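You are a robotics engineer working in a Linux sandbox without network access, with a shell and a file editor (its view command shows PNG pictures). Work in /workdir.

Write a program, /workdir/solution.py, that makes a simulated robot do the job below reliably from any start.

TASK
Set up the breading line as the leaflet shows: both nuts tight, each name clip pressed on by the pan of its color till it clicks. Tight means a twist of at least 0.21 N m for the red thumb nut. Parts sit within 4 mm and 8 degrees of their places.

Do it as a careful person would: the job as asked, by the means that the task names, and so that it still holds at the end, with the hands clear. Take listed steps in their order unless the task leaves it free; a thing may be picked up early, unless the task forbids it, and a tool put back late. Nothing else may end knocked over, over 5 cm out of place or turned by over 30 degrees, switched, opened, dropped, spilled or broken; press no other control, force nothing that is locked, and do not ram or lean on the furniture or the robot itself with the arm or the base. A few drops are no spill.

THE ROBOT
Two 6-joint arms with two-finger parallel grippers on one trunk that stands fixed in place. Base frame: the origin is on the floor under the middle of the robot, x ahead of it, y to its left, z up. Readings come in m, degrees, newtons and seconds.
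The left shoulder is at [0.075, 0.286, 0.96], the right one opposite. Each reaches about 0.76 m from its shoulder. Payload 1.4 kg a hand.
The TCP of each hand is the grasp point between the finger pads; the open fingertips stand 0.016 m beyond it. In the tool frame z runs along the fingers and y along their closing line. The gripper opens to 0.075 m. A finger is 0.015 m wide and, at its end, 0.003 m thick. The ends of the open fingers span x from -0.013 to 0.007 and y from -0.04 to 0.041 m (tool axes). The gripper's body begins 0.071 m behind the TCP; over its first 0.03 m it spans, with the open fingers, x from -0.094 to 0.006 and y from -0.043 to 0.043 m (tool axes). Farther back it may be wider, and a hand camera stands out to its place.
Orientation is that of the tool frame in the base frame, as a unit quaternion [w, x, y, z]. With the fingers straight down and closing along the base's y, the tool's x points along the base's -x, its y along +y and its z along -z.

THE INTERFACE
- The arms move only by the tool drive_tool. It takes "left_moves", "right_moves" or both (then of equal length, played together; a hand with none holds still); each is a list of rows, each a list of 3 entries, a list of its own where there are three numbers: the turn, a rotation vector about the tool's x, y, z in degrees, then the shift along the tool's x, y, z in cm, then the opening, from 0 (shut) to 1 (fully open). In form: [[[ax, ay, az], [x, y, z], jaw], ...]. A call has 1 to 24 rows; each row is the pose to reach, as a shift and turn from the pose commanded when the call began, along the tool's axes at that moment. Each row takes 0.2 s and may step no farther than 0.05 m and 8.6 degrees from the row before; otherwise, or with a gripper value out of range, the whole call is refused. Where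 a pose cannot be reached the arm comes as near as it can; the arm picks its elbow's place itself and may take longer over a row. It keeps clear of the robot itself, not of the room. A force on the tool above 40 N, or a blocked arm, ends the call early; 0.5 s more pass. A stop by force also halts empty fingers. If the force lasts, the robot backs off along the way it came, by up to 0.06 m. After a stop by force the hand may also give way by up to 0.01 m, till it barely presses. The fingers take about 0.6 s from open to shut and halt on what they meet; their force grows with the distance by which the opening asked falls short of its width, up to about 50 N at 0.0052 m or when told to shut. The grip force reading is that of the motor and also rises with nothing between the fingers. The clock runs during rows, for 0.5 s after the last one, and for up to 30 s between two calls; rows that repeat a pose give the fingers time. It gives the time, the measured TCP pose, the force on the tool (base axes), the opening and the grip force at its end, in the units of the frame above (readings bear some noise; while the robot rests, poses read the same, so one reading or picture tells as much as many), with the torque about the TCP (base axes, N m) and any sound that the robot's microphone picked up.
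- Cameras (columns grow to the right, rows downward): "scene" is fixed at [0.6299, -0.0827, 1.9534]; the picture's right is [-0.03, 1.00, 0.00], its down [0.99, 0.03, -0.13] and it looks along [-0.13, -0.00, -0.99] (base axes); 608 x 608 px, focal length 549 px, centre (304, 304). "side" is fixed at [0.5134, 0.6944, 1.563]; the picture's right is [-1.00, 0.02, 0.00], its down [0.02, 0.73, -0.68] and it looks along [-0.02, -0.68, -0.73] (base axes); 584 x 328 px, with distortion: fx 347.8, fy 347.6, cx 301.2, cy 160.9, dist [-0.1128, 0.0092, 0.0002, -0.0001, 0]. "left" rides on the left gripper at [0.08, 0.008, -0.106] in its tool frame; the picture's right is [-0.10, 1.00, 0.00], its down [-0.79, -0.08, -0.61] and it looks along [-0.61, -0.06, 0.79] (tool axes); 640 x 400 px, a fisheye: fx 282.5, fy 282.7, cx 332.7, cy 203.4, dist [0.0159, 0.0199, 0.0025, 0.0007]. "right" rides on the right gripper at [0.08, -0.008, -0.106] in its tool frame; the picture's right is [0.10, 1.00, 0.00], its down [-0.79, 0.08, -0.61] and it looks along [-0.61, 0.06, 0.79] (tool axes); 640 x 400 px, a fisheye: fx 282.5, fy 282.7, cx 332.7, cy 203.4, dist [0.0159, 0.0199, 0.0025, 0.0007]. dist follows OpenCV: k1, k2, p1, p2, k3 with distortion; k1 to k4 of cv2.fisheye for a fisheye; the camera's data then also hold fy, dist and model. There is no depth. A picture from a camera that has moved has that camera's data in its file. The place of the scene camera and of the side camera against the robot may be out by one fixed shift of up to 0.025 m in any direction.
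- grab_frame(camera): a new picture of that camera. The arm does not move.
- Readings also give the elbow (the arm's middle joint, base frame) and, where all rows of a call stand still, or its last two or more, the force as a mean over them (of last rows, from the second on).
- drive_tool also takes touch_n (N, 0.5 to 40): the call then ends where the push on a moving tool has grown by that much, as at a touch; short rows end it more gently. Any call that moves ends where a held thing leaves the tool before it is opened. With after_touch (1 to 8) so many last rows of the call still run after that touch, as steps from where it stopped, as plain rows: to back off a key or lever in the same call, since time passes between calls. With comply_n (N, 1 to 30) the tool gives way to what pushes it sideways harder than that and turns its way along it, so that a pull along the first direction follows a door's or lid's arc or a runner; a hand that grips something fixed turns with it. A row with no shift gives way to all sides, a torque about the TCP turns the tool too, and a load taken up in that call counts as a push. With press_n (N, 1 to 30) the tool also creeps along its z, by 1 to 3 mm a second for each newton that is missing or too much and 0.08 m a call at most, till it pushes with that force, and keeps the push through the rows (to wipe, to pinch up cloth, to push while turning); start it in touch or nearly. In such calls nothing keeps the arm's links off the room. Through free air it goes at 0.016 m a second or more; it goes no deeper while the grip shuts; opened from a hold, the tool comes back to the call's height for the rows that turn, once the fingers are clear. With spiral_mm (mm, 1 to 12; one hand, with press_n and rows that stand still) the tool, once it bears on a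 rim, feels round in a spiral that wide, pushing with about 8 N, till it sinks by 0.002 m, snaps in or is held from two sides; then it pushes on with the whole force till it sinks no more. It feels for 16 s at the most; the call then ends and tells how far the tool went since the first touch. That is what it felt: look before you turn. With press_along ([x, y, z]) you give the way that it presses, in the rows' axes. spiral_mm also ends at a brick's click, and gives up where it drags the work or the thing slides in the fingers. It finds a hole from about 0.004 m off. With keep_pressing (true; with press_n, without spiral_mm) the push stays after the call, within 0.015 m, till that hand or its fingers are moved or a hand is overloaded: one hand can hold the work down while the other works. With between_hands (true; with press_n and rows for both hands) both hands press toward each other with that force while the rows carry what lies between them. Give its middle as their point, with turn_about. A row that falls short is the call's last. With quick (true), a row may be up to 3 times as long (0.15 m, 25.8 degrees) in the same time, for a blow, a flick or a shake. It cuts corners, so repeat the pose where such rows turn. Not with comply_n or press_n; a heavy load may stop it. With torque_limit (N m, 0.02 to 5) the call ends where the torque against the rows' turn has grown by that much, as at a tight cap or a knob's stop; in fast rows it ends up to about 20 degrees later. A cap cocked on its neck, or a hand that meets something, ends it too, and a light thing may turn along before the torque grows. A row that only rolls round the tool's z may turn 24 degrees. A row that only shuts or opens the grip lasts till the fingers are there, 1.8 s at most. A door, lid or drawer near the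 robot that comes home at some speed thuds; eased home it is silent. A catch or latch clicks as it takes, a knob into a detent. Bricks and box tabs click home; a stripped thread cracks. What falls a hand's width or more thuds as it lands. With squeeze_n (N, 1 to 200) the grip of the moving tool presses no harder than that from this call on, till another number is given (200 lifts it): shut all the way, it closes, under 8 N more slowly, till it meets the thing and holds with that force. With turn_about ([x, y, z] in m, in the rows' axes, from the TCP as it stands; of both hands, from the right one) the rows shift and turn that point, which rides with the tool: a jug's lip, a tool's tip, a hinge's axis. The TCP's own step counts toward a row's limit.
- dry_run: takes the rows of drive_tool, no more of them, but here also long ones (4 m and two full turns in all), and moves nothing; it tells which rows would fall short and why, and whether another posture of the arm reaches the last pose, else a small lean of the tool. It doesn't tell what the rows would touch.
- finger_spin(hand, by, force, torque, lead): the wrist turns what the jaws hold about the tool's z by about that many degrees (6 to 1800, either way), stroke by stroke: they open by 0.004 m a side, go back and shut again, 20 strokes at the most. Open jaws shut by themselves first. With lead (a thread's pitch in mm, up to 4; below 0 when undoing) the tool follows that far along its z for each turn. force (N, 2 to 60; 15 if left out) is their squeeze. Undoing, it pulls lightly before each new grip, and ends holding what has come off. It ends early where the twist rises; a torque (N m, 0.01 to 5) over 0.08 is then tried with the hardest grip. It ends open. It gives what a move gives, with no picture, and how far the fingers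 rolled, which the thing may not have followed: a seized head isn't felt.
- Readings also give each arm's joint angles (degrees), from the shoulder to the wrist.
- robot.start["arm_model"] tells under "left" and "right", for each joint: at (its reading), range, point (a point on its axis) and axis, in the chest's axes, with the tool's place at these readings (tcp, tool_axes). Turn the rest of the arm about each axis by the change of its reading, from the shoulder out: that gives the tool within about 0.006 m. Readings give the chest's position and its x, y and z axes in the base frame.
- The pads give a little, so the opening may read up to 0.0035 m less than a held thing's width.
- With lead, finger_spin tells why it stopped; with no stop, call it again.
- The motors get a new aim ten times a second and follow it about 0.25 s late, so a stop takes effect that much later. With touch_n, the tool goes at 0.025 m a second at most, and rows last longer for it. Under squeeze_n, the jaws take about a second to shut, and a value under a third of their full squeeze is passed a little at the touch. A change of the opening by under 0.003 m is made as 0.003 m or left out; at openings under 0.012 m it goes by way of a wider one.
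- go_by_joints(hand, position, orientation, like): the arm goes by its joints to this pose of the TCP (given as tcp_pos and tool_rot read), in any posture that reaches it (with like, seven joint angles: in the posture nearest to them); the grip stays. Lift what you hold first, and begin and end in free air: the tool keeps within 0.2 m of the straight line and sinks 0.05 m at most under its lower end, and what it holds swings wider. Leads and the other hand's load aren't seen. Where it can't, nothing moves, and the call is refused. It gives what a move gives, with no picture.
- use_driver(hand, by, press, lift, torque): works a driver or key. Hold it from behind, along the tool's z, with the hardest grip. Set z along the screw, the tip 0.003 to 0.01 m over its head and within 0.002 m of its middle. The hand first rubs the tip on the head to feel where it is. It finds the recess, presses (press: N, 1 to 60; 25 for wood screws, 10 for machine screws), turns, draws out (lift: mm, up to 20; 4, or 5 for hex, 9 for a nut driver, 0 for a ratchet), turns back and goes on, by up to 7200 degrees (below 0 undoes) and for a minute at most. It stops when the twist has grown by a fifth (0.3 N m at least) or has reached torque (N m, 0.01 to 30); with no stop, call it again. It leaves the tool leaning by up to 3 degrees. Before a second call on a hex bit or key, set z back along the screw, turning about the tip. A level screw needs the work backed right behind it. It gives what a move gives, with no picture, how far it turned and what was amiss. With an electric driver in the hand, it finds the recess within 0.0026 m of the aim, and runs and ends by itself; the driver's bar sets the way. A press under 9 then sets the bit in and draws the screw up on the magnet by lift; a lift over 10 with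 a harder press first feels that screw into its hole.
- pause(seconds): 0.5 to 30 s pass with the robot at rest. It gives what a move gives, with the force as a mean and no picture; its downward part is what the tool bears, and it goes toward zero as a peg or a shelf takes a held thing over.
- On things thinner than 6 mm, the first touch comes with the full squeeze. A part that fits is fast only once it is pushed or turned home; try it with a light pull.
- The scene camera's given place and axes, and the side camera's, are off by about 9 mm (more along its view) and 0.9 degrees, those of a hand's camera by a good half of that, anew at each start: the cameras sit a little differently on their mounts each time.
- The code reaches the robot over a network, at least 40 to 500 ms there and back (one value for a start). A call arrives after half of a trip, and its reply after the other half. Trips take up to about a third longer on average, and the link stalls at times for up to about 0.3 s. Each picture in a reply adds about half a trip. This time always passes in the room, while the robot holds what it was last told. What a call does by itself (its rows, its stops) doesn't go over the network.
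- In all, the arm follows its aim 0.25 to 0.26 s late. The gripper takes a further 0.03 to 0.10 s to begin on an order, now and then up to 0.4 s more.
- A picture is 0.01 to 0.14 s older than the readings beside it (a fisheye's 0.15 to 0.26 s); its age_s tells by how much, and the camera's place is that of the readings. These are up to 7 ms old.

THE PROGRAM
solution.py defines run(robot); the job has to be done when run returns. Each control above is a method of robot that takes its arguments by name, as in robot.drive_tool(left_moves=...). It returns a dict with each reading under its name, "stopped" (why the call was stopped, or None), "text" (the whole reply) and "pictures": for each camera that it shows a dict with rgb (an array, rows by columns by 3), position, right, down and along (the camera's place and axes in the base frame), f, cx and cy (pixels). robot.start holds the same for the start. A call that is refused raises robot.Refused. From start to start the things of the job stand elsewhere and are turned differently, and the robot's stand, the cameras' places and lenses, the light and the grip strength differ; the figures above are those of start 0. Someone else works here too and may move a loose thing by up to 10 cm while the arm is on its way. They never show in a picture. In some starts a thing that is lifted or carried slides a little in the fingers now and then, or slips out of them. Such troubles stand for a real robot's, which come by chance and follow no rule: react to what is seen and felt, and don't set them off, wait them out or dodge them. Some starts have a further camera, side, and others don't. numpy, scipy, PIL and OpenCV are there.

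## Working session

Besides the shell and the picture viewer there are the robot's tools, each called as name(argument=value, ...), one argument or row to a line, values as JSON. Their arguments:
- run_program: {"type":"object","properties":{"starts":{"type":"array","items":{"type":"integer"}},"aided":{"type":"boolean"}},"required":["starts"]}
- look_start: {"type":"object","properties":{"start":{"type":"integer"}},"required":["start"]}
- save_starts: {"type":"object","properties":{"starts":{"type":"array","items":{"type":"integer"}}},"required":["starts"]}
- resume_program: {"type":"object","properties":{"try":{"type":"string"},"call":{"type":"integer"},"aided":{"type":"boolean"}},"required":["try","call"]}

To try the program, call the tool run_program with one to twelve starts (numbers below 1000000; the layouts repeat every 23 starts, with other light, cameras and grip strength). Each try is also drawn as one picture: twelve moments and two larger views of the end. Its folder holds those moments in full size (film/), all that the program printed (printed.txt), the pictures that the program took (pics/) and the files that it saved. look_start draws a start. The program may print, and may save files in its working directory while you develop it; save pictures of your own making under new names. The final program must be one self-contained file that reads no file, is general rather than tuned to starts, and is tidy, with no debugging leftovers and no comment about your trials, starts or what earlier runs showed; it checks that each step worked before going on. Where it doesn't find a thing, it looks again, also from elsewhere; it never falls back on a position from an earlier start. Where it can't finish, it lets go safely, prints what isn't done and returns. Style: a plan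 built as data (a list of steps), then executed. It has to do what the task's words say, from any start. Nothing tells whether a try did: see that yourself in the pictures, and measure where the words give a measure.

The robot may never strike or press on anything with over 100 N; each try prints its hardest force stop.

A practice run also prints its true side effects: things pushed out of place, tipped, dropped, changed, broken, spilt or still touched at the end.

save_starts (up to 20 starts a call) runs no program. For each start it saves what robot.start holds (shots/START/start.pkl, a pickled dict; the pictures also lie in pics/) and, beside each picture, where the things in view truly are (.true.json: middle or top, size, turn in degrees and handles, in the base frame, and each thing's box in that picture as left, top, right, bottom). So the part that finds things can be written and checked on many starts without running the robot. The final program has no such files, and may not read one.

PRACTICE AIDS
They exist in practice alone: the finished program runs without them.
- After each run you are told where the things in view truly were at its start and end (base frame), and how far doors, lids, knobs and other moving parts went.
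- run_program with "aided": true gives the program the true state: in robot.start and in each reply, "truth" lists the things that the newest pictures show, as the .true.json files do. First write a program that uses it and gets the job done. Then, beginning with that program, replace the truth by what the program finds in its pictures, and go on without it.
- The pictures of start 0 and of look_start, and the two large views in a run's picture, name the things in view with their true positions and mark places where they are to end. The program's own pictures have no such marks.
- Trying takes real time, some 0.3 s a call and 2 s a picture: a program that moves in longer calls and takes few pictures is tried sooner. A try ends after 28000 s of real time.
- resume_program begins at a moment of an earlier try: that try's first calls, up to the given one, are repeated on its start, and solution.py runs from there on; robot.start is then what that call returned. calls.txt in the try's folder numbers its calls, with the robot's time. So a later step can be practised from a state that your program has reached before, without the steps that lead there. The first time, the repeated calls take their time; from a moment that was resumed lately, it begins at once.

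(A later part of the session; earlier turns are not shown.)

```bash
cd /workdir && cat src/a_geo.py src/b_shapes.py src/c_kin.py src/d_view.py
```

```text
"""Sets up the breading line as its leaflet shows, with two soft arms and their cameras."""
import collections
import copy
import functools
import itertools

import cv2
import numpy as np
from numpy.linalg import inv as inverse
from scipy.linalg import block_diag
from scipy.ndimage import gaussian_filter
from scipy.spatial.transform import Rotation

MM = 0.001
DEG = np.pi / 180
TABLE = 0.74
EX, EY, EZ = np.eye(3)


# ---------------------------------------------------------------- geometry

def turn(vector):
    """The rotation matrix of a rotation vector in radians."""
    return cv2.Rodrigues(np.asarray(vector, float))[0]


def turn_vector(matrix):
    return Rotation.from_matrix(matrix).as_rotvec()


def rot_x(degrees):
    return turn(EX * degrees * DEG)


def rot_y(degrees):
    return turn(EY * degrees * DEG)


def rot_z(degrees):
    return turn(EZ * degrees * DEG)


def pose(position=(0, 0, 0), rotation=np.eye(3)):
    matrix = np.eye(4)
    matrix[:3, :3], matrix[:3, 3] = rotation, position
    return matrix


def flat_pose(x, y, yaw, z=TABLE):
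    return pose((x, y, z), rot_z(yaw))


def apply(matrix, points):
    return np.asarray(points, float) @ matrix[:3, :3].T + matrix[:3, 3]


def placed(poses, points):
    """The points at each of the poses."""
    return points @ np.swapaxes(poses[..., :3, :3], -1, -2) + poses[..., None, :3, 3]


def nudge(matrix, step):
    """The pose shifted by step[:3] and turned about its own origin by step[3:], in outer axes."""
    return pose(matrix[:3, 3] + step[:3], turn(step[3:]) @ matrix[:3, :3])


def raised(matrix, height):
    return pose(matrix[:3, 3] + EZ * height, matrix[:3, :3])


def gap(target, start):
    """The step that nudges start onto target."""
    return np.r_[target[:3, 3] - start[:3, 3], turn_vector(target[:3, :3] @ start[:3, :3].T)]


def yaw_of(matrix):
    return np.arctan2(matrix[1, 0], matrix[0, 0]) / DEG


def tilt_of(matrix):
    return np.arccos(np.clip(matrix[2, 2], -1, 1)) / DEG


def length(vector):
    return np.linalg.norm(vector, axis=-1)


def unit(vector):
    return vector / (length(vector)[..., None] + 1e-12)


def batched(function, items, size):
    """The function's results for a long array, which it takes in pieces to save memory."""
    return np.concatenate([function(items[first:first + size]) for first in range(0, len(items), size)])


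# ---------------------------------------------------------------- shapes of the parts

def ring(x, y, z, radius, count=32):
    angle = np.linspace(0, 2 * np.pi, count + 1)
    return np.c_[x + radius * np.cos(angle), y + radius * np.sin(angle), np.full(count + 1, z)]


def rounded(half_x, half_y, z, radius):
    """The four straight sides of a rectangle with rounded corners."""
    sides = [[(s * half_x, radius - half_y, z), (s * half_x, half_y - radius, z)] for s in (-1, 1)]
    return sides + [[(radius - half_x, s * half_y, z), (half_x - radius, s * half_y, z)] for s in (-1, 1)]


class Shape:
    """A rigid thing, given in mm: boxes (x0, x1, y0, y1, z0, z1) whose edges show, upright posts
    (x, y, radius, z0, z1), further lines, and blocks that only hide what lies behind them."""

    def __init__(self, boxes=(), posts=(), lines=(), blocks=(), spacing=2.0):
        self.posts = np.reshape(posts, (-1, 5)) * MM
        solids = np.reshape(list(boxes) + list(blocks), (-1, 3, 2)) * MM
        self.low, self.high = solids[:, :, 0], solids[:, :, 1]
        self.spacing = spacing * MM
        edges = [self._box_edges(box) for box in solids[:len(boxes)]]
        rims = [ring(x, y, z, radius) for x, y, radius, *ends in posts for z in ends]
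        for line in list(lines) + rims:
            line = np.array(line) * MM
            edges += [self._samples(a, b) for a, b in zip(line, line[1:])]
        self.points = np.vstack([points for points, _ in edges])
        self.steps = np.vstack([steps for _, steps in edges])
        self.bounds = np.array([self.points.min(0), self.points.max(0)])

    def _samples(self, start, end):
        count = max(1, round(float(length(end - start)) / self.spacing))
        step = (end - start) / count
        return start + np.outer(np.arange(count) + 0.5, step), np.tile(step, (count, 1))

    def _box_edges(self, box):
        """Samples of a box's edges, without those that lie flush with or inside other boxes."""
        points, steps = [], []
        for axis, side_a, side_b in itertools.product(range(3), (0, 1), (0, 1)):
            a, b = (axis + 1) % 3, (axis + 2) % 3
            ends = np.zeros((2, 3))
            ends[:, axis], ends[:, a], ends[:, b] = box[axis], box[a, side_a], box[b, side_b]
            along, step = self._samples(*ends)
            filled = sum(self.distance(along + 1e-4 * (i * np.eye(3)[a] + j * np.eye(3)[b])) < 0
                         for i in (-1, 1) for j in (-1, 1))
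            points.append(along[filled == 1])
            steps.append(step[filled == 1])
        return np.vstack(points), np.vstack(steps)

    def distance(self, points):
        """The distance of points from the solid, below zero inside it."""
        points = points[:, None]
        beyond = np.maximum(self.low - points, points - self.high)
        x, y, radius, bottom, top = self.posts.T
        radial = np.hypot(points[..., 0] - x, points[..., 1] - y) - radius
        axial = np.maximum(bottom - points[..., 2], points[..., 2] - top)
        parts = [length(np.maximum(b, 0)) + np.minimum(b.max(-1), 0)
                 for b in (beyond, np.stack([radial, axial], -1))]
        return np.hstack(parts).min(1)

    def edges(self, eye):
        """Edge samples and their steps, with the outlines of the posts as seen from eye."""
        points, steps = [self.points], [self.steps]
        for x, y, radius, bottom, top in self.posts:
            toward = eye[:2] - (x, y)
            spread = np.arccos(min(1.0, radius / length(toward)))
            for angle in np.arctan2(toward[1], toward[0]) + np.array([-spread, spread]):
                foot = np.array([x + radius * np.cos(angle), y + radius * np.sin(angle), bottom])
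                along, step = self._samples(foot, foot + EZ * (top - bottom))
                points.append(along)
                steps.append(step)
        return np.vstack(points), np.vstack(steps)

    def hides(self, eye, points, margin=-0.2 * MM):
        """Whether the solid, grown by margin, lies between eye and each of the points."""
        rays = points - eye
        rays[np.abs(rays) < 1e-9] = 1e-9
        hidden = np.zeros(len(points), bool)
        near = np.flatnonzero(crosses(eye, rays, self.bounds[:1] - 0.01, self.bounds[1:] + 0.01)[:, 0])
        rays = rays[near]
        hit = crosses(eye, rays, self.low - margin, self.high + margin).any(1)
        for x, y, radius, bottom, top in self.posts:
            spans = np.clip((np.array([[bottom - margin], [top + margin]]) - eye[2]) / rays[:, 2], 0, 1)
            first, last = spans.min(0), spans.max(0)
            offset = eye[:2] - (x, y)
            closest = np.clip(-(rays[:, :2] @ offset) / (rays[:, :2] ** 2).sum(1), first, last)
            hit |= (last > first) & (length(offset + closest[:, None] * rays[:, :2]) < radius + margin)
        hidden[near] = hit
        return hidden


def crosses(eye, rays, low, high):
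    """For each ray from eye and each box, whether the ray enters the box before its own end."""
    a, b = (low - eye) / rays[:, None], (high - eye) / rays[:, None]
    return np.maximum(np.minimum(a, b).max(-1), 0) < np.minimum(np.maximum(a, b).min(-1), 1)


# ---------------------------------------------------------------- kinematics of one arm

SIDE = {"left": 1.0, "right": -1.0}
FOOT = np.array([0.06, 0.3, 0.96])
UPPER_ARM, FOREARM, WRIST = 0.264, np.array([-0.06, 0, 0.245]), 0.074
HAND = np.array([0.044, 0, 0.1663])
JOINT_RANGE = np.array([[-148, 173], [-88, 118], [2, 175], [-88, 88], [2, 178], [-118, 118]], float)
FINGERS_DOWN = np.diag([-1.0, 1.0, -1.0])


def joint_frames(hand, joints):
    """The tool's pose at these joint angles, with a point on each joint's axis and that axis."""
    side = SIDE[hand]
    links = [(FOOT * (1, side, 1), -side * EZ), (0.02 * EX, EY), (UPPER_ARM * EZ, EY),
             (FOREARM, EY), (WRIST * EZ, -side * EX), (0 * EZ, -side * EZ)]
    point, rotation, points, axes = np.zeros(3), np.eye(3), [], []
    for (offset, axis), angle in zip(links, np.asarray(joints) - (0, 0, 0, 0, 90, 0)):
        point = point + rotation @ offset
        points.append(point)
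        axes.append(rotation @ axis)
        rotation = rotation @ turn(axis * angle * DEG)
    return pose(point + rotation @ HAND, rotation), np.array(points), np.array(axes)


def forward(hand, joints):
    return joint_frames(hand, joints)[0]


def tool_jacobian(hand, joints):
    """The tool's shift and turn for one degree of each joint."""
    tool, points, axes = joint_frames(hand, joints)
    return np.hstack([np.cross(axes, tool[:3, 3] - points), axes]).T * DEG


def backward(hand, tool):
    """The joint angles for tool poses (one or many), and how much of the arm's length is to spare."""
    side, rotation = SIDE[hand], tool[..., :3, :3]
    x, y, z = np.moveaxis(tool[..., :3, 3] - rotation @ HAND - FOOT * (1, side, 1), -1, 0)
    swing = np.arctan2(y, x)
    cos, sin = np.cos(swing)[..., None], np.sin(swing)[..., None]
    ahead = cos * rotation[..., 0, :] + sin * rotation[..., 1, :]
    across = cos * rotation[..., 1, :] - sin * rotation[..., 0, :]
    pitch = np.arctan2(ahead[..., 2], rotation[..., 2, 2]) % (2 * np.pi)
    out, up = np.hypot(x, y) - 0.02 - WRIST * np.sin(pitch), z - WRIST * np.cos(pitch)
    span, forearm = np.hypot(out, up), length(FOREARM)
    bend = np.arccos(np.clip((span ** 2 - UPPER_ARM ** 2 - forearm ** 2) / (2 * UPPER_ARM * forearm), -1, 1))
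    shoulder = np.arctan2(out, up) - np.arctan2(forearm * np.sin(bend), UPPER_ARM + forearm * np.cos(bend))
    elbow = bend + np.arctan2(-FOREARM[0], FOREARM[2])
    joints = [-side * swing, shoulder, elbow, pitch - shoulder - elbow,
              np.pi / 2 + side * np.arcsin(np.clip(across[..., 2], -1, 1)),
              -side * np.arctan2(across[..., 0], across[..., 1])]
    return np.stack(joints, -1) / DEG, UPPER_ARM + forearm - span


# ---------------------------------------------------------------- pictures and fitting shapes to them

EDGE_CONTRAST = 3.0
NEAR, NEAR_AND_FAR = (1,), (1, 3)


class View:
    """One picture with its camera's lens and stated pose."""

    def __init__(self, picture):
        self.rgb = np.ascontiguousarray(picture["rgb"])
        u, _, vt = np.linalg.svd(np.array([picture["right"], picture["down"], picture["along"]]).T)
        self.stated = pose(picture["position"], u @ vt)
        self.focal = np.array([picture["f"], picture.get("fy", picture["f"])])
        self.centre = np.array([picture["cx"], picture["cy"]])
        self.dist = picture.get("dist")
        self.fisheye = picture.get("model") == "fisheye"
        self.smooth = cv2.GaussianBlur(self.rgb.astype(np.float32), (0, 0), 0.6)
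        self.usable = np.zeros(self.rgb.shape[:2], np.uint8)
        self.usable[3:-3, 3:-3] = 1
        if self.fisheye:
            lit = (cv2.blur(self.smooth.max(-1), (5, 5)) > 14).astype(np.uint8)
            self.usable &= cv2.erode(lit, np.ones((7, 7), np.uint8))

    def project(self, points):
        """The pixels of points given in the camera's axes."""
        plane, depth = points[..., :2], points[..., 2:]
        if self.fisheye:
            radius = length(plane)[..., None] + 1e-12
            angle = np.arctan2(radius, depth)
            plane = plane / radius * angle * np.polyval([*self.dist[3::-1], 1], np.minimum(angle, 1.6) ** 2)
        else:
            plane = plane / np.maximum(depth, 1e-3)
            if self.dist is not None:
                square = np.minimum((plane ** 2).sum(-1, keepdims=True), 2.0)
                plane = plane * (1 + square * (self.dist[0] + square * self.dist[1]))
        return self.centre + self.focal * plane

    def shows(self, pixels):
        height, width = self.usable.shape
        column, row = np.clip(pixels + 0.5, 0, (width - 1, height - 1)).astype(int).T
        return self.usable[row, column].T > 0

    def sample(self, pixels):
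        pixels = pixels.astype(np.float32)
        return cv2.remap(self.smooth, pixels[..., 0], pixels[..., 1], cv2.INTER_CUBIC,
                         borderMode=cv2.BORDER_REPLICATE)

    def from_above(self, camera, grid):
        """The picture's colours at a grid of points, and where it shows them."""
        points = apply(inverse(camera), grid)
        pixels = self.project(points)
        return self.sample(pixels), self.shows(pixels) & (points[..., 2] > 0)

    def edge_profiles(self, pixels, normals, reach):
        """Offsets along each normal, and the strength (0 to 1) of an edge across it at each offset."""
        offsets = np.arange(-reach - 1, reach + 1.1, 0.5)
        line = pixels[:, None] + offsets[None, :, None] * normals[:, None]
        along = (normals[:, ::-1] * (1, -1))[:, None]
        colour = sum(self.sample(line + k * along) for k in (-2, -1, 0, 1, 2)) / 5
        slope = length(colour[:, 4:] - colour[:, :-4]) + length(colour[:, 3:-1] - colour[:, 1:-3])
        contrast = slope / np.sqrt(colour[:, 2:-2].mean(-1).clip(0) + 20)
        return offsets[2:-2], contrast ** 2 / (contrast ** 2 + EDGE_CONTRAST ** 2)


class Body:
    """A shape at a pose, with the doubt about that pose. It may ride on another body or on the camera.
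    Rounded edges make a thing look a little smaller or larger than it is; its stretch takes that up."""

    def __init__(self, name, shape, at, spread, carrier=None):
        self.name, self.shape, self.pose, self.carrier = name, shape, at, carrier
        self.stretch, self.cov = np.zeros(3), np.zeros((9, 9))
        self.doubt(spread)
        self.seen = self.matched = 0.0

    def doubt(self, deviations):
        """Sets the doubt about the pose, from standard deviations or a covariance."""
        self.cov[:6], self.cov[:, :6] = 0, 0
        self.cov[:6, :6] = np.diag(deviations ** 2) if deviations.ndim == 1 else deviations

    def move_to(self, at):
        """Sets the pose; the doubt about it turns along."""
        turned = at[:3, :3] @ self.pose[:3, :3].T
        turned = block_diag(turned, turned, np.eye(3))
        self.pose, self.cov = at, turned @ self.cov @ turned.T

    @property
    def agreement(self):
        return self.matched / max(self.seen, 1e-6)


def spread(shift, height, tilt, yaw):
    """Standard deviations of a pose, from mm and degrees."""
    return np.array([shift * MM, shift * MM, height * MM, tilt * DEG, tilt * DEG, yaw * DEG])


class Fit:
    """Moves a camera and bodies, within their covariances, till the bodies' edges lie on the picture's.
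    Screens are further bodies that only hide what lies behind them."""

    def __init__(self, view, camera, camera_cov, bodies, screens=()):
        self.view, self.bodies, self.screens = view, bodies, screens
        self.starts = [camera] + [body.pose for body in bodies]
        names = ["camera"] + [body.name for body in bodies]
        self.carriers = np.array([names.index(body.carrier) if body.carrier in names else -1 for body in bodies])
        self.prior = block_diag(camera_cov, np.zeros((3, 3)), *[body.cov for body in bodies])
        self.prior += 1e-14 * np.eye(len(self.prior))
        self.stiffness = inverse(self.prior)
        self.state = np.zeros(len(self.prior))
        self.cov = self.prior
        self.camera = camera

    def poses(self, state):
        poses = [nudge(start, step[:6]) for start, step in zip(self.starts, state.reshape(-1, 9))]
        return poses[0], [at if k < 0 else poses[k] @ inverse(self.starts[k]) @ at
                          for k, at in zip(self.carriers, poses[1:])]

    def choose_samples(self):
        """Keeps the edge samples that nothing hides."""
        camera, poses = self.poses(self.state)
        eye, into_camera = camera[:3, 3], inverse(camera)
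        edges = [body.shape.edges(apply(inverse(at), eye)) for body, at in zip(self.bodies, poses)]
        owner = np.concatenate([np.full(len(points), k) for k, (points, _) in enumerate(edges)])
        world = np.vstack([apply(at, points) for at, (points, _) in zip(poses, edges)])
        keep = np.flatnonzero(self.view.shows(self.view.project(apply(into_camera, world))))
        for body, at in [*zip(self.bodies, poses), *((body, body.pose) for body in self.screens)]:
            keep = keep[~body.shape.hides(apply(inverse(at), eye), apply(inverse(at), world[keep]))]
        self.owner = owner[keep]
        self.points = np.vstack([points for points, _ in edges])[keep]
        self.steps = np.vstack([steps for _, steps in edges])[keep]

    def linearise(self, state):
        """The samples' pixels, normals and weights, and how the state moves them along the normals."""
        camera, poses = self.poses(state)
        at = np.array(poses)[self.owner]
        stretches = state.reshape(-1, 9)[1:, 6:] + [body.stretch for body in self.bodies]
        arm = np.einsum("nij,nj->ni", at[:, :3, :3], self.points * (1 + stretches[self.owner]))
        sight = arm + at[:, :3, 3] - camera[:3, 3]
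        pixels = self.view.project(sight @ camera[:3, :3])
        slopes = np.stack([self.view.project((sight + 1e-5 * axis) @ camera[:3, :3]) - pixels
                           for axis in np.eye(3)], -1) / 1e-5
        along = np.einsum("nij,njk,nk->ni", slopes, at[:, :3, :3], self.steps)
        normals = unit(along[:, ::-1] * (1, -1))
        push = np.einsum("ni,nij->nj", normals, slopes)
        swell = np.einsum("ni,nij->nj", push, at[:, :3, :3]) * self.points
        jacobian = np.zeros((len(pixels), len(poses) + 1, 9))
        jacobian[np.arange(len(pixels)), self.owner + 1] = np.c_[push, np.cross(arm, push), swell]
        jacobian[:, 0, :6] = -np.c_[push, np.cross(sight, push)]
        for k in set(self.carriers) - {-1}:
            riding = self.carriers[self.owner] == k
            lever = sight[riding] + camera[:3, 3] - [camera, *poses][k][:3, 3]
            jacobian[riding, k, :6] += np.c_[push[riding], np.cross(lever, push[riding])]
        return pixels, normals, np.minimum(length(along) / 5, 1.0), jacobian.reshape(len(pixels), -1)

    def search(self, width, draws=3000, best=5):
        """The most promising of many states drawn from the prior, with the camera's doubt so many times wider."""
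        pixels, normals, weight, jacobian = self.linearise(self.state)
        weight = weight / np.sqrt(np.bincount(self.owner, weight))[self.owner]
        if width > 1:
            weight[self.carriers[self.owner] == 0] *= 1e-3
        random = np.random.default_rng(0)
        pick = random.random(len(weight)) < weight * 500 / weight.sum()
        pixels, normals, jacobian = pixels[pick], normals[pick], jacobian[pick]
        white = random.standard_normal((draws, len(self.state))) * random.uniform(0.3, 1.3, (draws, 1))
        white[:, :6] *= width
        white[:, 6:] /= width
        steps = white @ np.linalg.cholesky(self.prior).T
        shifts = steps @ jacobian.T
        reach = int(np.clip(np.percentile(np.abs(shifts), 99), 6, 70))
        _, strength = self.view.edge_profiles(pixels, normals, reach)
        blur = 1 + 2 * max(2, reach // 4)
        strength = cv2.blur(cv2.dilate(strength, np.ones((1, blur), np.uint8)), (blur, 1))
        index = np.clip((shifts + reach) * 2 + 0.5, 0, 4 * reach).astype(int)
        return self.state + steps[np.argsort(-strength[np.arange(len(pixels)), index].sum(1))[:best]]

    def settle(self, state, widths):
        """Pulls the samples onto nearby edges, from ever nearer by. Gives the state and its score."""
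        for width in widths:
            pixels, normals, weight, jacobian = self.linearise(state)
            offsets, strength = self.view.edge_profiles(pixels, normals, int(2 * width + 2))
            before, middle, after = strength[:, :-2], strength[:, 1:-1], strength[:, 2:]
            peaks = middle * ((middle > before) & (middle >= after))
            places = offsets[1:-1] + 0.25 * ((after - before) / (2 * middle - before - after + 1e-6)).clip(-1, 1)
            for _ in range(3):
                pull = peaks * np.exp(-0.5 * (places / width) ** 2)
                total = pull.sum(1)
                miss = (pull * places).sum(1) / (total + 1e-9)
                trust = weight * total / (total + 0.3) / max(width, 0.8) ** 2
                normal = (jacobian.T * trust) @ jacobian + self.stiffness
                step = np.linalg.solve(normal, jacobian.T @ (trust * miss) - self.stiffness @ state)
                state = state + step
                places = places - (jacobian @ step)[:, None]
        self.cov, self.weight = inverse(normal), weight
        self.match = (peaks * np.exp(-0.5 * places ** 2)).max(1)
        return state, weight @ self.match - 0.25 * state @ self.stiffness @ state

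    def solve(self, searches=()):
        """Does the fit, after searches of some widths, and writes the results to self.camera and the bodies."""
        self.choose_samples()
        if len(self.owner) >= 10:
            tries = [self.settle(self.state, (4, 2.5, 1.5))]
            tries += [self.settle(state, (6, 4, 2.5, 1.5)) for width in searches for state in self.search(width)]
            self.state = max(tries, key=lambda outcome: outcome[1])[0]
            self.choose_samples()
        for body in self.bodies:
            body.seen = body.matched = 0.0
        self.score = 0.0
        if len(self.owner) >= 10:
            self.state, self.score = self.settle(self.state, (2, 1.4, 1.0, 0.8))
            self.camera, poses = self.poses(self.state)
            for k, (body, at) in enumerate(zip(self.bodies, poses)):
                own, block = self.owner == k, slice(9 * k + 9, 9 * k + 18)
                body.pose, body.cov = at, self.cov[block, block].copy()
                body.stretch = body.stretch + self.state[block][6:]
                body.seen, body.matched = self.weight[own].sum(), self.weight[own] @ self.match[own]
        return self

    def blank_others(self, body):
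        """Takes the other bodies' edges out of the picture, so that they lend this one no support."""
        for k, other in enumerate(self.bodies):
            if other is not body and other.seen:
                ends = self.points[self.owner == k, None] + self.steps[self.owner == k, None] * [[-0.5], [0.5]]
                lines = self.view.project(apply(inverse(self.camera) @ other.pose, ends))
                cv2.polylines(self.view.usable, lines.round().astype(np.int32), False, 0, 2)
```

```bash
cd /workdir && cat src/e_gripper.py src/f_arm.py src/g_parts.py
```

```text
# ---------------------------------------------------------------- the gripper's own shape (tool axes)

FULL_OPENING = 0.075
FINGERTIP = 0.016
FINGER_FRONT = 6.8
# Cuts through a finger in mm: z, x of its back edge, y of its inner and its outer face from the pad.
FINGER_CUTS = np.array([[16, -5.6, -0.3, 2.8], [-10, -30, 1.1, 7.2], [-30, -46.2, 2.1, 15.6],
                        [-50, -85, 3.1, 24], [-66, -94, 3.1, 25]])
PALM = [(-94, 7), (-44, 44), (-101, -60)]
WRIST_BOX = [(-76, -12), (-32, 32), (-200, -101)]
CAMERA = [(68, 92), (-20, 20), (-118, -94)], [(0, 80), (-12, 12), (-125, -100)]


def finger_point(x, y, z, side, opening):
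    return x, side * (y + opening / 2 / MM), z


def finger_edges(opening):
    """The edges of both fingers that the hand's own camera sees."""
    outer = [(6.4, y, z) for z, _, _, y in FINGER_CUTS[:4]]
    inner = [(7, 3.1, -50), (6, -0.3, 16)] + [(x, y, z) for z, x, y, _ in FINGER_CUTS[:3]]
    end = [(6.7, 0.4, 16), (6.7, 2.2, 16)]
    return Shape(lines=[[finger_point(*point, side, opening) for point in line]
                        for side in (-1, 1) for line in (outer, inner, end)], spacing=1.5)


def gripper_pieces(opening):
    """The corners of convex pieces that make up the fingers and the palm."""
    pieces = [[finger_point(x, y, z, side, opening)
               for z, back, *faces in pair for x in (FINGER_FRONT, back) for y in faces]
              for side in (-1, 1) for pair in zip(FINGER_CUTS, FINGER_CUTS[1:])]
    return np.array(pieces + [list(itertools.product(*box)) for box in (PALM, WRIST_BOX)]) * MM


def fill(corners, count):
    """A grid of points through a piece with eight corners."""
    share = np.linspace([1, 0], [0, 1], count)
    return np.einsum("ai,bj,ck,ijkx->abcx", share, share, share, corners.reshape(2, 2, 2, 3)).reshape(-1, 3)


def mask_gripper(view, mount, opening):
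    """Marks what the hand's own gripper covers in its camera's picture."""
    covered = np.zeros_like(view.usable)
    for corners in gripper_pieces(opening):
        pixels = view.project(apply(inverse(mount), fill(corners, 4)))
        cv2.fillConvexPoly(covered, cv2.convexHull(pixels.round().astype(np.int32)), 1)
    view.usable &= 1 - cv2.dilate(covered, np.ones((7, 7), np.uint8))


# ---------------------------------------------------------------- one arm

# By how many degrees friction holds each joint back; the shoulder's grows with the arm's weight on it.
FRICTION, LOADED_FRICTION = np.array([0.55, 0.95, 0.8, 0.65, 0.75, 0.7]), 1.18
SHOULDER = np.eye(6)[1]
STIFFNESS = np.array([80, 80, 80, 10, 10, 10]) * DEG
LAG_ROWS = np.array([0, 0, 0, 0.65, 0.65, 0.65])
DROOP, MOST_BIAS = np.array([0, -0.3, -0.15, 0, 0, 0]), np.array([1, 2, 2, 3, 2.5, 2])
BLOCKING_FORCE = 12
# What is unknown of an arm: six joint offsets, its foot's shift, and how shoulder and elbow sag.
ARM_DOUBT = np.array([2, 1.5, 1.5, 2, 2, 3.5, 0.015, 0.015, 0.003, 0.7, 0.7])
JOINT_PLAY = np.array([0.15, 0.15, 0.15, 0.3, 0.3, 0.4])
USABLE = JOINT_RANGE + [[3, -3], [3, -3], [17, -3], [2, -2], [3, -3], [2, -2]]
SCATTER = np.array([0.12, 0.25, 0.25, 0.25, 0.15, 0.15])
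LOOSE, SNUG = spread(7, 7, 4, 4), spread(1, 2, 1.5, 1.2)
# The most that a row may shift the tool, turn it, and turn a joint.
BRISK, STEADY, GENTLE = (0.03, 5.5, 5.5), (0.01, 3.5, 3.5), (0.004, 2, 2)
PARKED = np.array([-75, 0, 85, 80, 90, 0.0])


class Trouble(Exception):
    """A step did not go as meant."""


def sag(joints, errors):
    upper = np.sin(joints[..., 1:2] * DEG)
    fore = np.sin((joints[..., 1:2] + joints[..., 2:3] - 14) * DEG)
    return errors[9] * (upper + fore) / 2 * SHOULDER + errors[10] * fore * np.eye(6)[2]


class Arm:
    """Knows where its tool truly is, and moves it in spite of soft, sticking joints."""

    def __init__(self, robot, hand):
        self.robot, self.hand = robot, hand
        self.heard = ""
        self.read(robot.start)
        self.stated_mount = inverse(forward(hand, self.joints)) @ View(robot.start["pictures"][hand]).stated
        self.mount = self.stated_mount
        self.errors, self.error_cov = np.zeros(len(ARM_DOUBT)), np.diag(ARM_DOUBT ** 2)
        self.residual = np.zeros(6)
        self.bias, self.band = DROOP, FRICTION
        self.command, self.jaw = self.joints, FULL_OPENING
        self.load, self.empty_bias = None, DROOP

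    def read(self, reply):
        w, x, y, z = reply[self.hand + "_tool_rot"]
        tool = pose(reply[self.hand + "_tcp_pos"], Rotation.from_quat([x, y, z, w]).as_matrix())
        self.joints = self.sharpened(np.delete(reply[self.hand + "_joint angles"], 2), tool)
        self.opening = reply[self.hand + "_opening"]
        self.reply = reply
        self.heard += str(reply.get("heard", ""))

    def sharpened(self, joints, tool):
        """Rounded joint readings, made finer by the tool's pose that was read with them."""
        weights = 1 / spread(0.06, 0.06, 0.05, 0.05)
        slopes = tool_jacobian(self.hand, joints) * weights[:, None]
        miss = weights * gap(tool, forward(self.hand, joints))
        return joints + np.linalg.solve(slopes.T @ slopes + np.eye(6) / 0.05 ** 2, slopes.T @ miss)

    # Between readings and true poses.

    def modelled(self, joints, errors):
        tool = forward(self.hand, joints + errors[:6] + sag(joints, errors))
        return pose(tool[:3, 3] + errors[6:9], tool[:3, :3])

    def tool_at(self, joints):
        return nudge(self.modelled(joints, self.errors), self.residual)

    @property
    def tool(self):
        return self.tool_at(self.joints)

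    def joints_for(self, tools):
        """The readings that put the tool truly at these poses, and the arm's length to spare."""
        tools = np.array(tools)
        tools[..., :3, 3] -= self.residual[:3] + self.errors[6:9]
        tools[..., :3, :3] = turn(-self.residual[3:]) @ tools[..., :3, :3]
        joints, spare = backward(self.hand, tools)
        joints = joints - self.errors[:6]
        return joints - sag(joints - sag(joints, self.errors), self.errors), spare

    def picture(self):
        """A new picture of the hand's camera, with the joint readings that go with it."""
        view = View(self.robot.grab_frame(camera=self.hand)["pictures"][self.hand])
        self.joints = self.sharpened(self.joints, view.stated @ inverse(self.stated_mount))
        return view

    def camera_belief(self):
        """The camera's likely pose, its covariance, and how the arm's errors move it."""
        camera = self.modelled(self.joints, self.errors) @ self.mount
        slopes = np.array([gap(self.modelled(self.joints, self.errors + 1e-4 * step) @ self.mount, camera)
                           for step in np.eye(len(self.errors))]).T / 1e-4
        play = slopes[:, :6] * JOINT_PLAY
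        cov = slopes @ self.error_cov @ slopes.T + play @ play.T + np.diag(spread(0.7, 0.7, 0.1, 0.1) ** 2)
        return camera, cov, slopes

    def learn_camera(self, found, found_cov):
        """Takes in where a picture showed the camera to be."""
        camera, cov, slopes = self.camera_belief()
        gain = self.error_cov @ slopes.T @ inverse(cov)
        self.errors = self.errors + gain @ gap(found, camera)
        self.error_cov = self.error_cov - gain @ (cov - found_cov) @ gain.T + np.diag((ARM_DOUBT / 60) ** 2)
        self.residual = gap(found @ inverse(self.mount), self.modelled(self.joints, self.errors))

    def find_mount(self):
        """Finds the camera's true place on the hand from the fingers' outline. Gives how well it fits."""
        view, along = self.picture(), self.stated_mount[:3, 2]
        cov = np.diag(spread(3.5, 3.5, 0.4, 0.4) ** 2)
        cov[:3, :3] += np.outer(along, along) * (9 * MM) ** 2
        fingers = Body("fingers", finger_edges(self.opening), np.eye(4), np.zeros(6))
        fit = Fit(view, self.stated_mount, cov, [fingers]).solve(NEAR)
        return fit.camera, fingers.agreement

    # Moving.

    def send(self, commands, hold=0, **options):
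        """Plays joint commands as rows, in as many calls as it takes."""
        rows, before = [], self.command
        for command in np.clip(commands, *(JOINT_RANGE + (0.7, -0.7)).T):
            step = gap(forward(self.hand, command), forward(self.hand, before))
            count = int(max(length(step[:3]) / 0.04, length(step[3:]) / DEG / 7)) + 1
            rows += list(np.linspace(before, command, count + 1)[1:])
            before = command
        rows += [before] * hold
        for first in range(0, len(rows), 24):
            batch, origin = rows[first:first + 24], inverse(forward(self.hand, self.command))
            steps = [origin @ forward(self.hand, row) for row in batch]
            moves = [[(turn_vector(step[:3, :3]) / DEG).tolist(), (step[:3, 3] * 100).tolist(),
                      float(np.clip(self.jaw / FULL_OPENING, 0, 1))] for step in steps]
            self.read(self.robot.drive_tool(**{self.hand + "_moves": moves}, **options))
            self.command = batch[-1]
            if reason := self.reply["stopped"] or ("out of reach" in self.reply["text"] and "out of reach"):
                self.resync()
                raise Trouble(f"the {self.hand} arm was stopped: {reason}")

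    def resync(self):
        """Sets the arm's command to where the arm is."""
        tool, self.command = forward(self.hand, self.joints), self.joints
        x, y, z, w = Rotation.from_matrix(tool[:3, :3]).as_quat().tolist()
        self.read(self.robot.go_by_joints(hand=self.hand, position=tool[:3, 3].tolist(), orientation=[w, x, y, z]))

    def paced(self, path, pace):
        """Readings for each row along a path from here, eased in and out."""
        path = np.vstack([self.joints, np.clip(path, *USABLE.T)])
        path = np.vstack([np.linspace(a, b, int(np.abs(b - a).max() / 10) + 2)[:-1] for a, b in zip(path, path[1:])]
                         + [path[-1]])
        steps = np.array([tool_jacobian(self.hand, a) @ (b - a) for a, b in zip(path, path[1:])])
        sizes = np.c_[length(steps[:, :3]), length(steps[:, 3:]) / DEG, np.abs(np.diff(path, axis=0)).max(1)]
        along = np.r_[0, np.cumsum((sizes / pace).max(1) + 1e-9)]
        rows = np.arange(int(along[-1]) + 3)
        done = np.cumsum(np.minimum(np.minimum(rows, rows[::-1]) + 1, 3))
        return np.array([np.interp(done / done[-1] * along[-1], along, column) for column in path.T]).T

    def commands_for(self, rows):
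        """Commands for rows of readings, each joint leading by as much as friction and lag hold it back."""
        rest, heading, rests, headings = self.joints, np.zeros(6), [], []
        for joints in rows:
            moving = np.abs(joints - rest) > 0.05
            heading, rest = np.where(moving, np.sign(joints - rest), heading), np.where(moving, joints, rest)
            rests.append(rest)
            headings.append(heading)
        rests = np.vstack([self.joints, rests, rest])
        headings = np.vstack([headings, heading, heading])
        speeds = np.gradient(rests, axis=0)
        bands = self.band + LOADED_FRICTION * SHOULDER * np.sin(rests.clip(0) * DEG)
        return rests + self.bias + headings * bands + speeds * LAG_ROWS, rests, heading

    def follow(self, path, pace=GENTLE):
        """Moves along a path, and learns from where the joints come to rest."""
        commands, (start, *_, rest), heading = self.commands_for(self.paced(path, pace))
        self.send([*commands, commands[-1], rest + self.bias])
        stuck = np.abs(self.joints - start) < np.minimum(0.08, 0.4 * np.abs(rest - start))
        short = np.abs(heading) * (rest - self.joints) + 0.2 * FRICTION * heading * stuck
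        self.bias = np.clip(self.bias + 0.45 * short, -MOST_BIAS, MOST_BIAS)
        self.band = np.clip(self.band + 0.25 * heading * short, 0.3 * FRICTION, 1.7 * FRICTION)

    def bear(self, path, force=(0, 0, 0), pace=GENTLE, **options):
        """Moves in touch with something, and leaves the joints bearing on it with a force."""
        commands, rests, _ = self.commands_for(self.paced(path, pace))
        self.send(commands + [self.effort(force, joints) for joints in rests], hold=1, **options)

    def effort(self, force, joints):
        """How far the commands must lead for the tool to bear with a force."""
        return force @ tool_jacobian(self.hand, joints)[:3] / DEG / STIFFNESS

    def lean(self, joints, force, rows):
        """Lets a force build up against what holds the tool at these readings."""
        self.send(np.linspace(self.command, joints + self.bias + self.effort(force, joints), rows + 1)[1:], hold=1)

    def relax(self, rows=3):
        self.lean(self.joints, 0 * EZ, rows)

    def straight(self, start, end):
        """The readings along a straight line between two true poses."""
        way = gap(end, start)
        count = int(max(length(way[:3]) / 0.01, length(way[3:]) / DEG / 5)) + 1
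        return np.clip(self.joints_for([nudge(start, way * k / count) for k in range(count + 1)])[0], *USABLE.T)

    def swing(self, joints):
        self.follow([joints], BRISK)

    def line(self, tool, pace=GENTLE):
        self.follow(self.straight(self.tool, tool)[1:], pace)

    def slope(self):
        """The tool's shift for each metre that the shoulder alone raises it."""
        way = tool_jacobian(self.hand, self.joints)[:3, 1]
        return way / way[2]

    def dip(self, depth, push=0):
        """Lowers the tool by the shoulder alone. With the other joints stuck, it keeps exactly to its slope."""
        self.bear([self.joints - SHOULDER * depth / tool_jacobian(self.hand, self.joints)[2, 1]], -push * EZ)

    def scale(self, tolerance):
        """The matrix that measures a miss in tolerances, at the foot of the part in hand if there is one.
        A miss along the shoulder's slope counts as height alone."""
        shear = np.eye(6)
        if self.load:
            shear[:3, 3:] = np.cross(self.tool[:3, :3] @ self.load.in_hand[:3, 3], np.eye(3))
        shear[:2] -= np.outer(self.slope()[:2], shear[2])
        return shear / tolerance[:, None]

    def settle(self, tool, tolerance=SNUG, tries=8):
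        """Moves to a true pose and corrects, with the joints best fit for it, till it is within tolerance."""
        if length(gap(tool, self.tool) / LOOSE) > 1:
            self.line(tool)
        scale = self.scale(tolerance)
        for _ in range(tries):
            miss = scale @ gap(tool, self.tool)
            if length(miss) < 1:
                break
            slopes, choices = scale @ tool_jacobian(self.hand, self.joints), []
            for used in list(itertools.product((0, 1), repeat=6))[1:]:
                step = np.linalg.solve((slopes * used).T @ (slopes * used) + 0.01 * np.eye(6), (slopes * used).T @ miss)
                choices.append((length(miss - slopes @ step) ** 2 + 0.5 * np.sum((slopes * used * SCATTER) ** 2), step))
            step = min(choices, key=lambda choice: choice[0])[1]
            self.follow([self.joints + step])
            if self.reply[self.hand + "_ft_force"][2] > BLOCKING_FORCE:
                raise Trouble(f"something is in the way of the {self.hand} hand")

    def grip(self, opening, **options):
        self.jaw = opening
        self.send([self.command], hold=1, **options)


# ---------------------------------------------------------------- the parts (mm, from the middle of the foot)

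DECK, FLOOR = 58, 5
WINDOWS = (-105, 0, 105)
STUD_X, STUD_Y, STUD_TOP = 110, 98, 76
RIB_Y, RIB_TOP = -98, 63.5
CUP_HOLE = (187.5, 30)


def frame_shape():
    deck = (DECK - 2.6, DECK)
    cuts = [-165] + [x + side * 45.6 for x in WINDOWS for side in (-1, 1)] + [220]
    boxes = [(-165, 220, -115, -73.5, *deck), (-165, 220, 73.5, 118, *deck), (-165, 220, -115, 118, 2.3, FLOOR)]
    boxes += [(x0, x1, -74, 74, *deck) for x0, x1 in zip(cuts[::2], cuts[1::2])]
    boxes += [(x, x + 2.7, -115, 118, 3, DECK - 1) for x in (-165, 217.3)]
    boxes += [(x - 15, x + 15, RIB_Y - 3.75, RIB_Y + 3.75, DECK - 1, RIB_TOP) for x in WINDOWS]
    studs = [(x, STUD_Y, 3.7, DECK, STUD_TOP) for x in (-STUD_X, STUD_X)]
    return Shape(boxes, studs, [ring(*CUP_HOLE, DECK, 21)], spacing=4)


def guard_shape():
    holes = [ring(x, 0, 5, 4.8, 12) for x in (-STUD_X, STUD_X)]
    return Shape([(-140, 140, -15.5, 19.5, 0, 5), (-85, 85, 4.3, 8.3, 1, 75)], lines=holes, spacing=3)


def pan_shape():
    rims = [[(x * 50.5, y * 78, z) for x, y in ((-1, -1), (1, -1), (1, 1), (-1, 1), (-1, -1))] for z in (48, 50)]
    blocks = [(-38.5, 38.5, -66, 66, 0, 2)]
    for side in (-1, 1):
        for inner, outer, z in ((0, 8, (48, 50)), (-1, 1, (25, 48)), (-5, -3.5, (0, 25))):
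            blocks += [(*sorted((side * (42.5 + inner), side * (42.5 + outer))), -70 - outer, 70 + outer, *z),
                       (-42.5 - outer, 42.5 + outer, *sorted((side * (70 + inner), side * (70 + outer))), *z)]
    return Shape(lines=rims + rounded(42.5, 70, 50, 8) + rounded(39.2, 66.6, 0, 8), blocks=blocks, spacing=3)


def grid_shape(bars, half):
    boxes = [(x - half, x + half, -60, 60, 7.7, 10) for x in np.linspace(half - 33, 33 - half, bars)]
    for side in (-1, 1):
        boxes += [(-32.6, 32.6, *sorted((side * 50.4, side * 54)), 0.7, 7.8),
                  (-2, 2, *sorted((side * 36, side * 57.5)), 8, 42)]
    return Shape(boxes, spacing=3)


def bridge_shape():
    return Shape([(-16.5, 16.5, -60, 60, 10.5, 13.5), (-16.5, -14, -60, 60, 0, 12.5),
                  (14, 16.5, -60, 60, 0, 12.5), (-2, 2, -20, 20, 12.5, 30)])


def leaflet_shape():
    sheet = [[(x * 210, y * 134, y * 265) for x, y in ((-1, 0), (1, 0), (1, 1), (-1, 1), (-1, 0))]]
    return Shape(lines=sheet, blocks=[(-210, 210, 27 * k + 27, 195, 0, 53 * k + 53) for k in range(5)], spacing=6)


PINCH = pose((0, 0, -0.009))
PITCHES = (-25, -12, 0, 10, 20, 28, 35, 41, 46, 50, 54, 59, 65, 72)
# Fingers that shut askew on a part turn it their way; that takes one which is out of square reach.
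TWISTS = (0, -15, 15, -30, 30)


def hand_pose(point, heading, pitch):
    """The tool's pose when its fingertips pinch at a point, close level and lean toward a heading."""
    return pose(point, rot_z(heading) @ rot_y(-pitch) @ FINGERS_DOWN) @ PINCH


class Kind:
    """What alike parts share.
    face: the rectangle (x0, x1, y0, y1) and the height that show from above.
    period: the turn in degrees that leaves the part the same, 0 for a round one.
    holds: where the fingers may pinch it (x, y, z), the heading along its faces there, its width, a cost.
    wobble: by how many degrees it may sit askew between the pads."""

    def __init__(self, shape, face, period, holds, squeeze=200, wobble=1.5):
        self.shape, self.period, self.squeeze, self.wobble = shape, period, squeeze, wobble
        self.outline, self.face_height = np.reshape(face[:4], (2, 2)) * MM, face[4] * MM
        self.footprint = np.array(list(itertools.product(*np.linspace(*self.outline.T, 13).T, [0])))
        self.turns = np.array([pose(rotation=rot_z(angle)) for angle in range(0, 360, period or 15)])
        ways = [([hand_pose(np.multiply(point, MM), heading + flip + twist, pitch) for twist in TWISTS],
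                 width * MM, cost + (pitch / 40) ** 2 + max(0, pitch - 50) / 4)
                for *point, heading, width, cost in holds for flip in (0, 180) for pitch in PITCHES]
        self.approaches, self.widths, self.costs = map(np.array, zip(*ways))
        self.grasps, self.pitches = self.approaches[:, 0], np.resize(PITCHES, len(ways))
        turned = (self.turns[:, None] @ self.grasps).reshape(len(self.turns), -1, 16)
        self.twins = np.array([length(rows[:, None] - turned[0]).argmin(1) for rows in turned])

    def turned_round(self, at):
        """The pose at which the part has the same outline, but faces the other way."""
        middle = pose((*self.outline.mean(1), 0))
        return at @ middle @ pose(rotation=rot_z(180)) @ inverse(middle)

    def alike(self, at, other):
        """Whether the part lies much the same at two poses."""
        return length(placed(at @ self.turns, self.shape.points) - apply(other, self.shape.points)).mean(-1).min() < 0.008

    def kinship(self, grasp):
        """From 0 to 1, how much each grasp is like this one."""
        apart = self.grasps - self.grasps[grasp]
        return np.exp(-(length(apart[:, :3, 3]) / 0.04) ** 2 - (apart[:, :3, :3] ** 2).sum((1, 2)))

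    def any_turn(self, costs):
        """Costs by grasp, where each of the turns that leave the part the same will do."""
        return costs[..., self.twins].min(-2)


FRAME = Kind(frame_shape(), (-165, 220, -115, 120, DECK), 360,
             [(x, y, DECK - 2, 90, 14, abs(x - 27) / 50) for x in (-52.5, 52.5) for y in (-52, -35, 35, 52)]
             + [(x, y, DECK - 2, 0, width, 0.5) for x in (-80, -20, 22, 80, 128) for y, width in ((-94.25, 41.5), (95.75, 44.5))])
GUARD = Kind(guard_shape(), (-140, 140, -15.5, 19.5, 5), 360,
             [(x, 6.25, 62, 0, 3.5, abs(x) / 60) for x in range(-60, 61, 20)], wobble=0.7)
NUT = Kind(Shape(posts=[(0, 0, 13.8, 4.7, 16), (0, 0, 9.4, 0, 4.7)], lines=[ring(0, 0, 16, 4.4, 12)]), (-14, 14, -14, 14, 14), 0,
           [(0, 0, 11.5, heading, 28, 0) for heading in range(0, 180, 15)])
PAN = Kind(pan_shape(), (-50.5, 50.5, -78, 78, 50), 180,
           [(x, y, 48, 90, 8, abs(y) / 50) for x in (-46.5, 46.5) for y in (-48, -24, 0, 24, 48)]
           + [(x, y, 48, 0, 8, 0.8 + abs(x) / 50) for x in (-22, 0, 22) for y in (-74, 74)], wobble=3)
TABS = [(0, y, 34, heading, width, cost) for y in (-46, 46) for heading, width, cost in ((90, 4, 0), (0, 21.5, 1))]
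SIFTER = Kind(grid_shape(9, 2.5), (-33, 33, -60, 60, 10), 180, TABS)
DRAINER = Kind(grid_shape(5, 1.6), (-33, 33, -60, 60, 10), 180, TABS)
BRIDGE = Kind(bridge_shape(), (-16.5, 16.5, -60, 60, 12), 180, [(0, 0, 25, 90, 4, 0), (0, 0, 25, 0, 40, 1.5)])
CLIP = Kind(Shape([(-26, 26, -10, 10, 0, 14)]), (-26, 26, -10, 10, 12), 180,
            [(0, 0, 11.5, 0, 20, 0), (0, 0, 11.5, 90, 52, 4)])
CUP = Kind(Shape(posts=[(0, 0, 19.5, 0, 85)], lines=[ring(0, 0, 85, 17.5)], spacing=3), (-20, 20, -20, 20, 85), 0,
           [(0, 0, 70, heading, 39, 0) for heading in range(0, 180, 15)], 25)
LEAFLET = leaflet_shape()

# Colours against the table's, as logarithms: brightness, red over green, green over blue.
STEEL, WHITE, YELLOW, ORANGE = (0.55, 0, 0), (0.7, 0.02, 0.04), (0.3, 0.18, 0.9), (0.3, 0.5, 0.4)
RED, GREEN, BLUE, PURPLE = (0.05, 0.72, 0.08), (0.14, -0.4, 0.35), (-0.13, -0.33, -0.37), (-0.07, 0.2, -0.3)

PARTS = [("frame", FRAME, STEEL), ("white pan", PAN, WHITE), ("yellow pan", PAN, YELLOW),
         ("orange pan", PAN, ORANGE), ("guard", GUARD, STEEL), ("sifting grid", SIFTER, BLUE),
         ("draining grid", DRAINER, PURPLE), ("bridge 1", BRIDGE, GREEN), ("bridge 2", BRIDGE, GREEN),
         ("nut 1", NUT, RED), ("nut 2", NUT, RED), ("egg clip", CLIP, YELLOW), ("crumbs clip", CLIP, ORANGE),
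         ("starch clip", CLIP, WHITE), ("cup", CUP, STEEL)]
```

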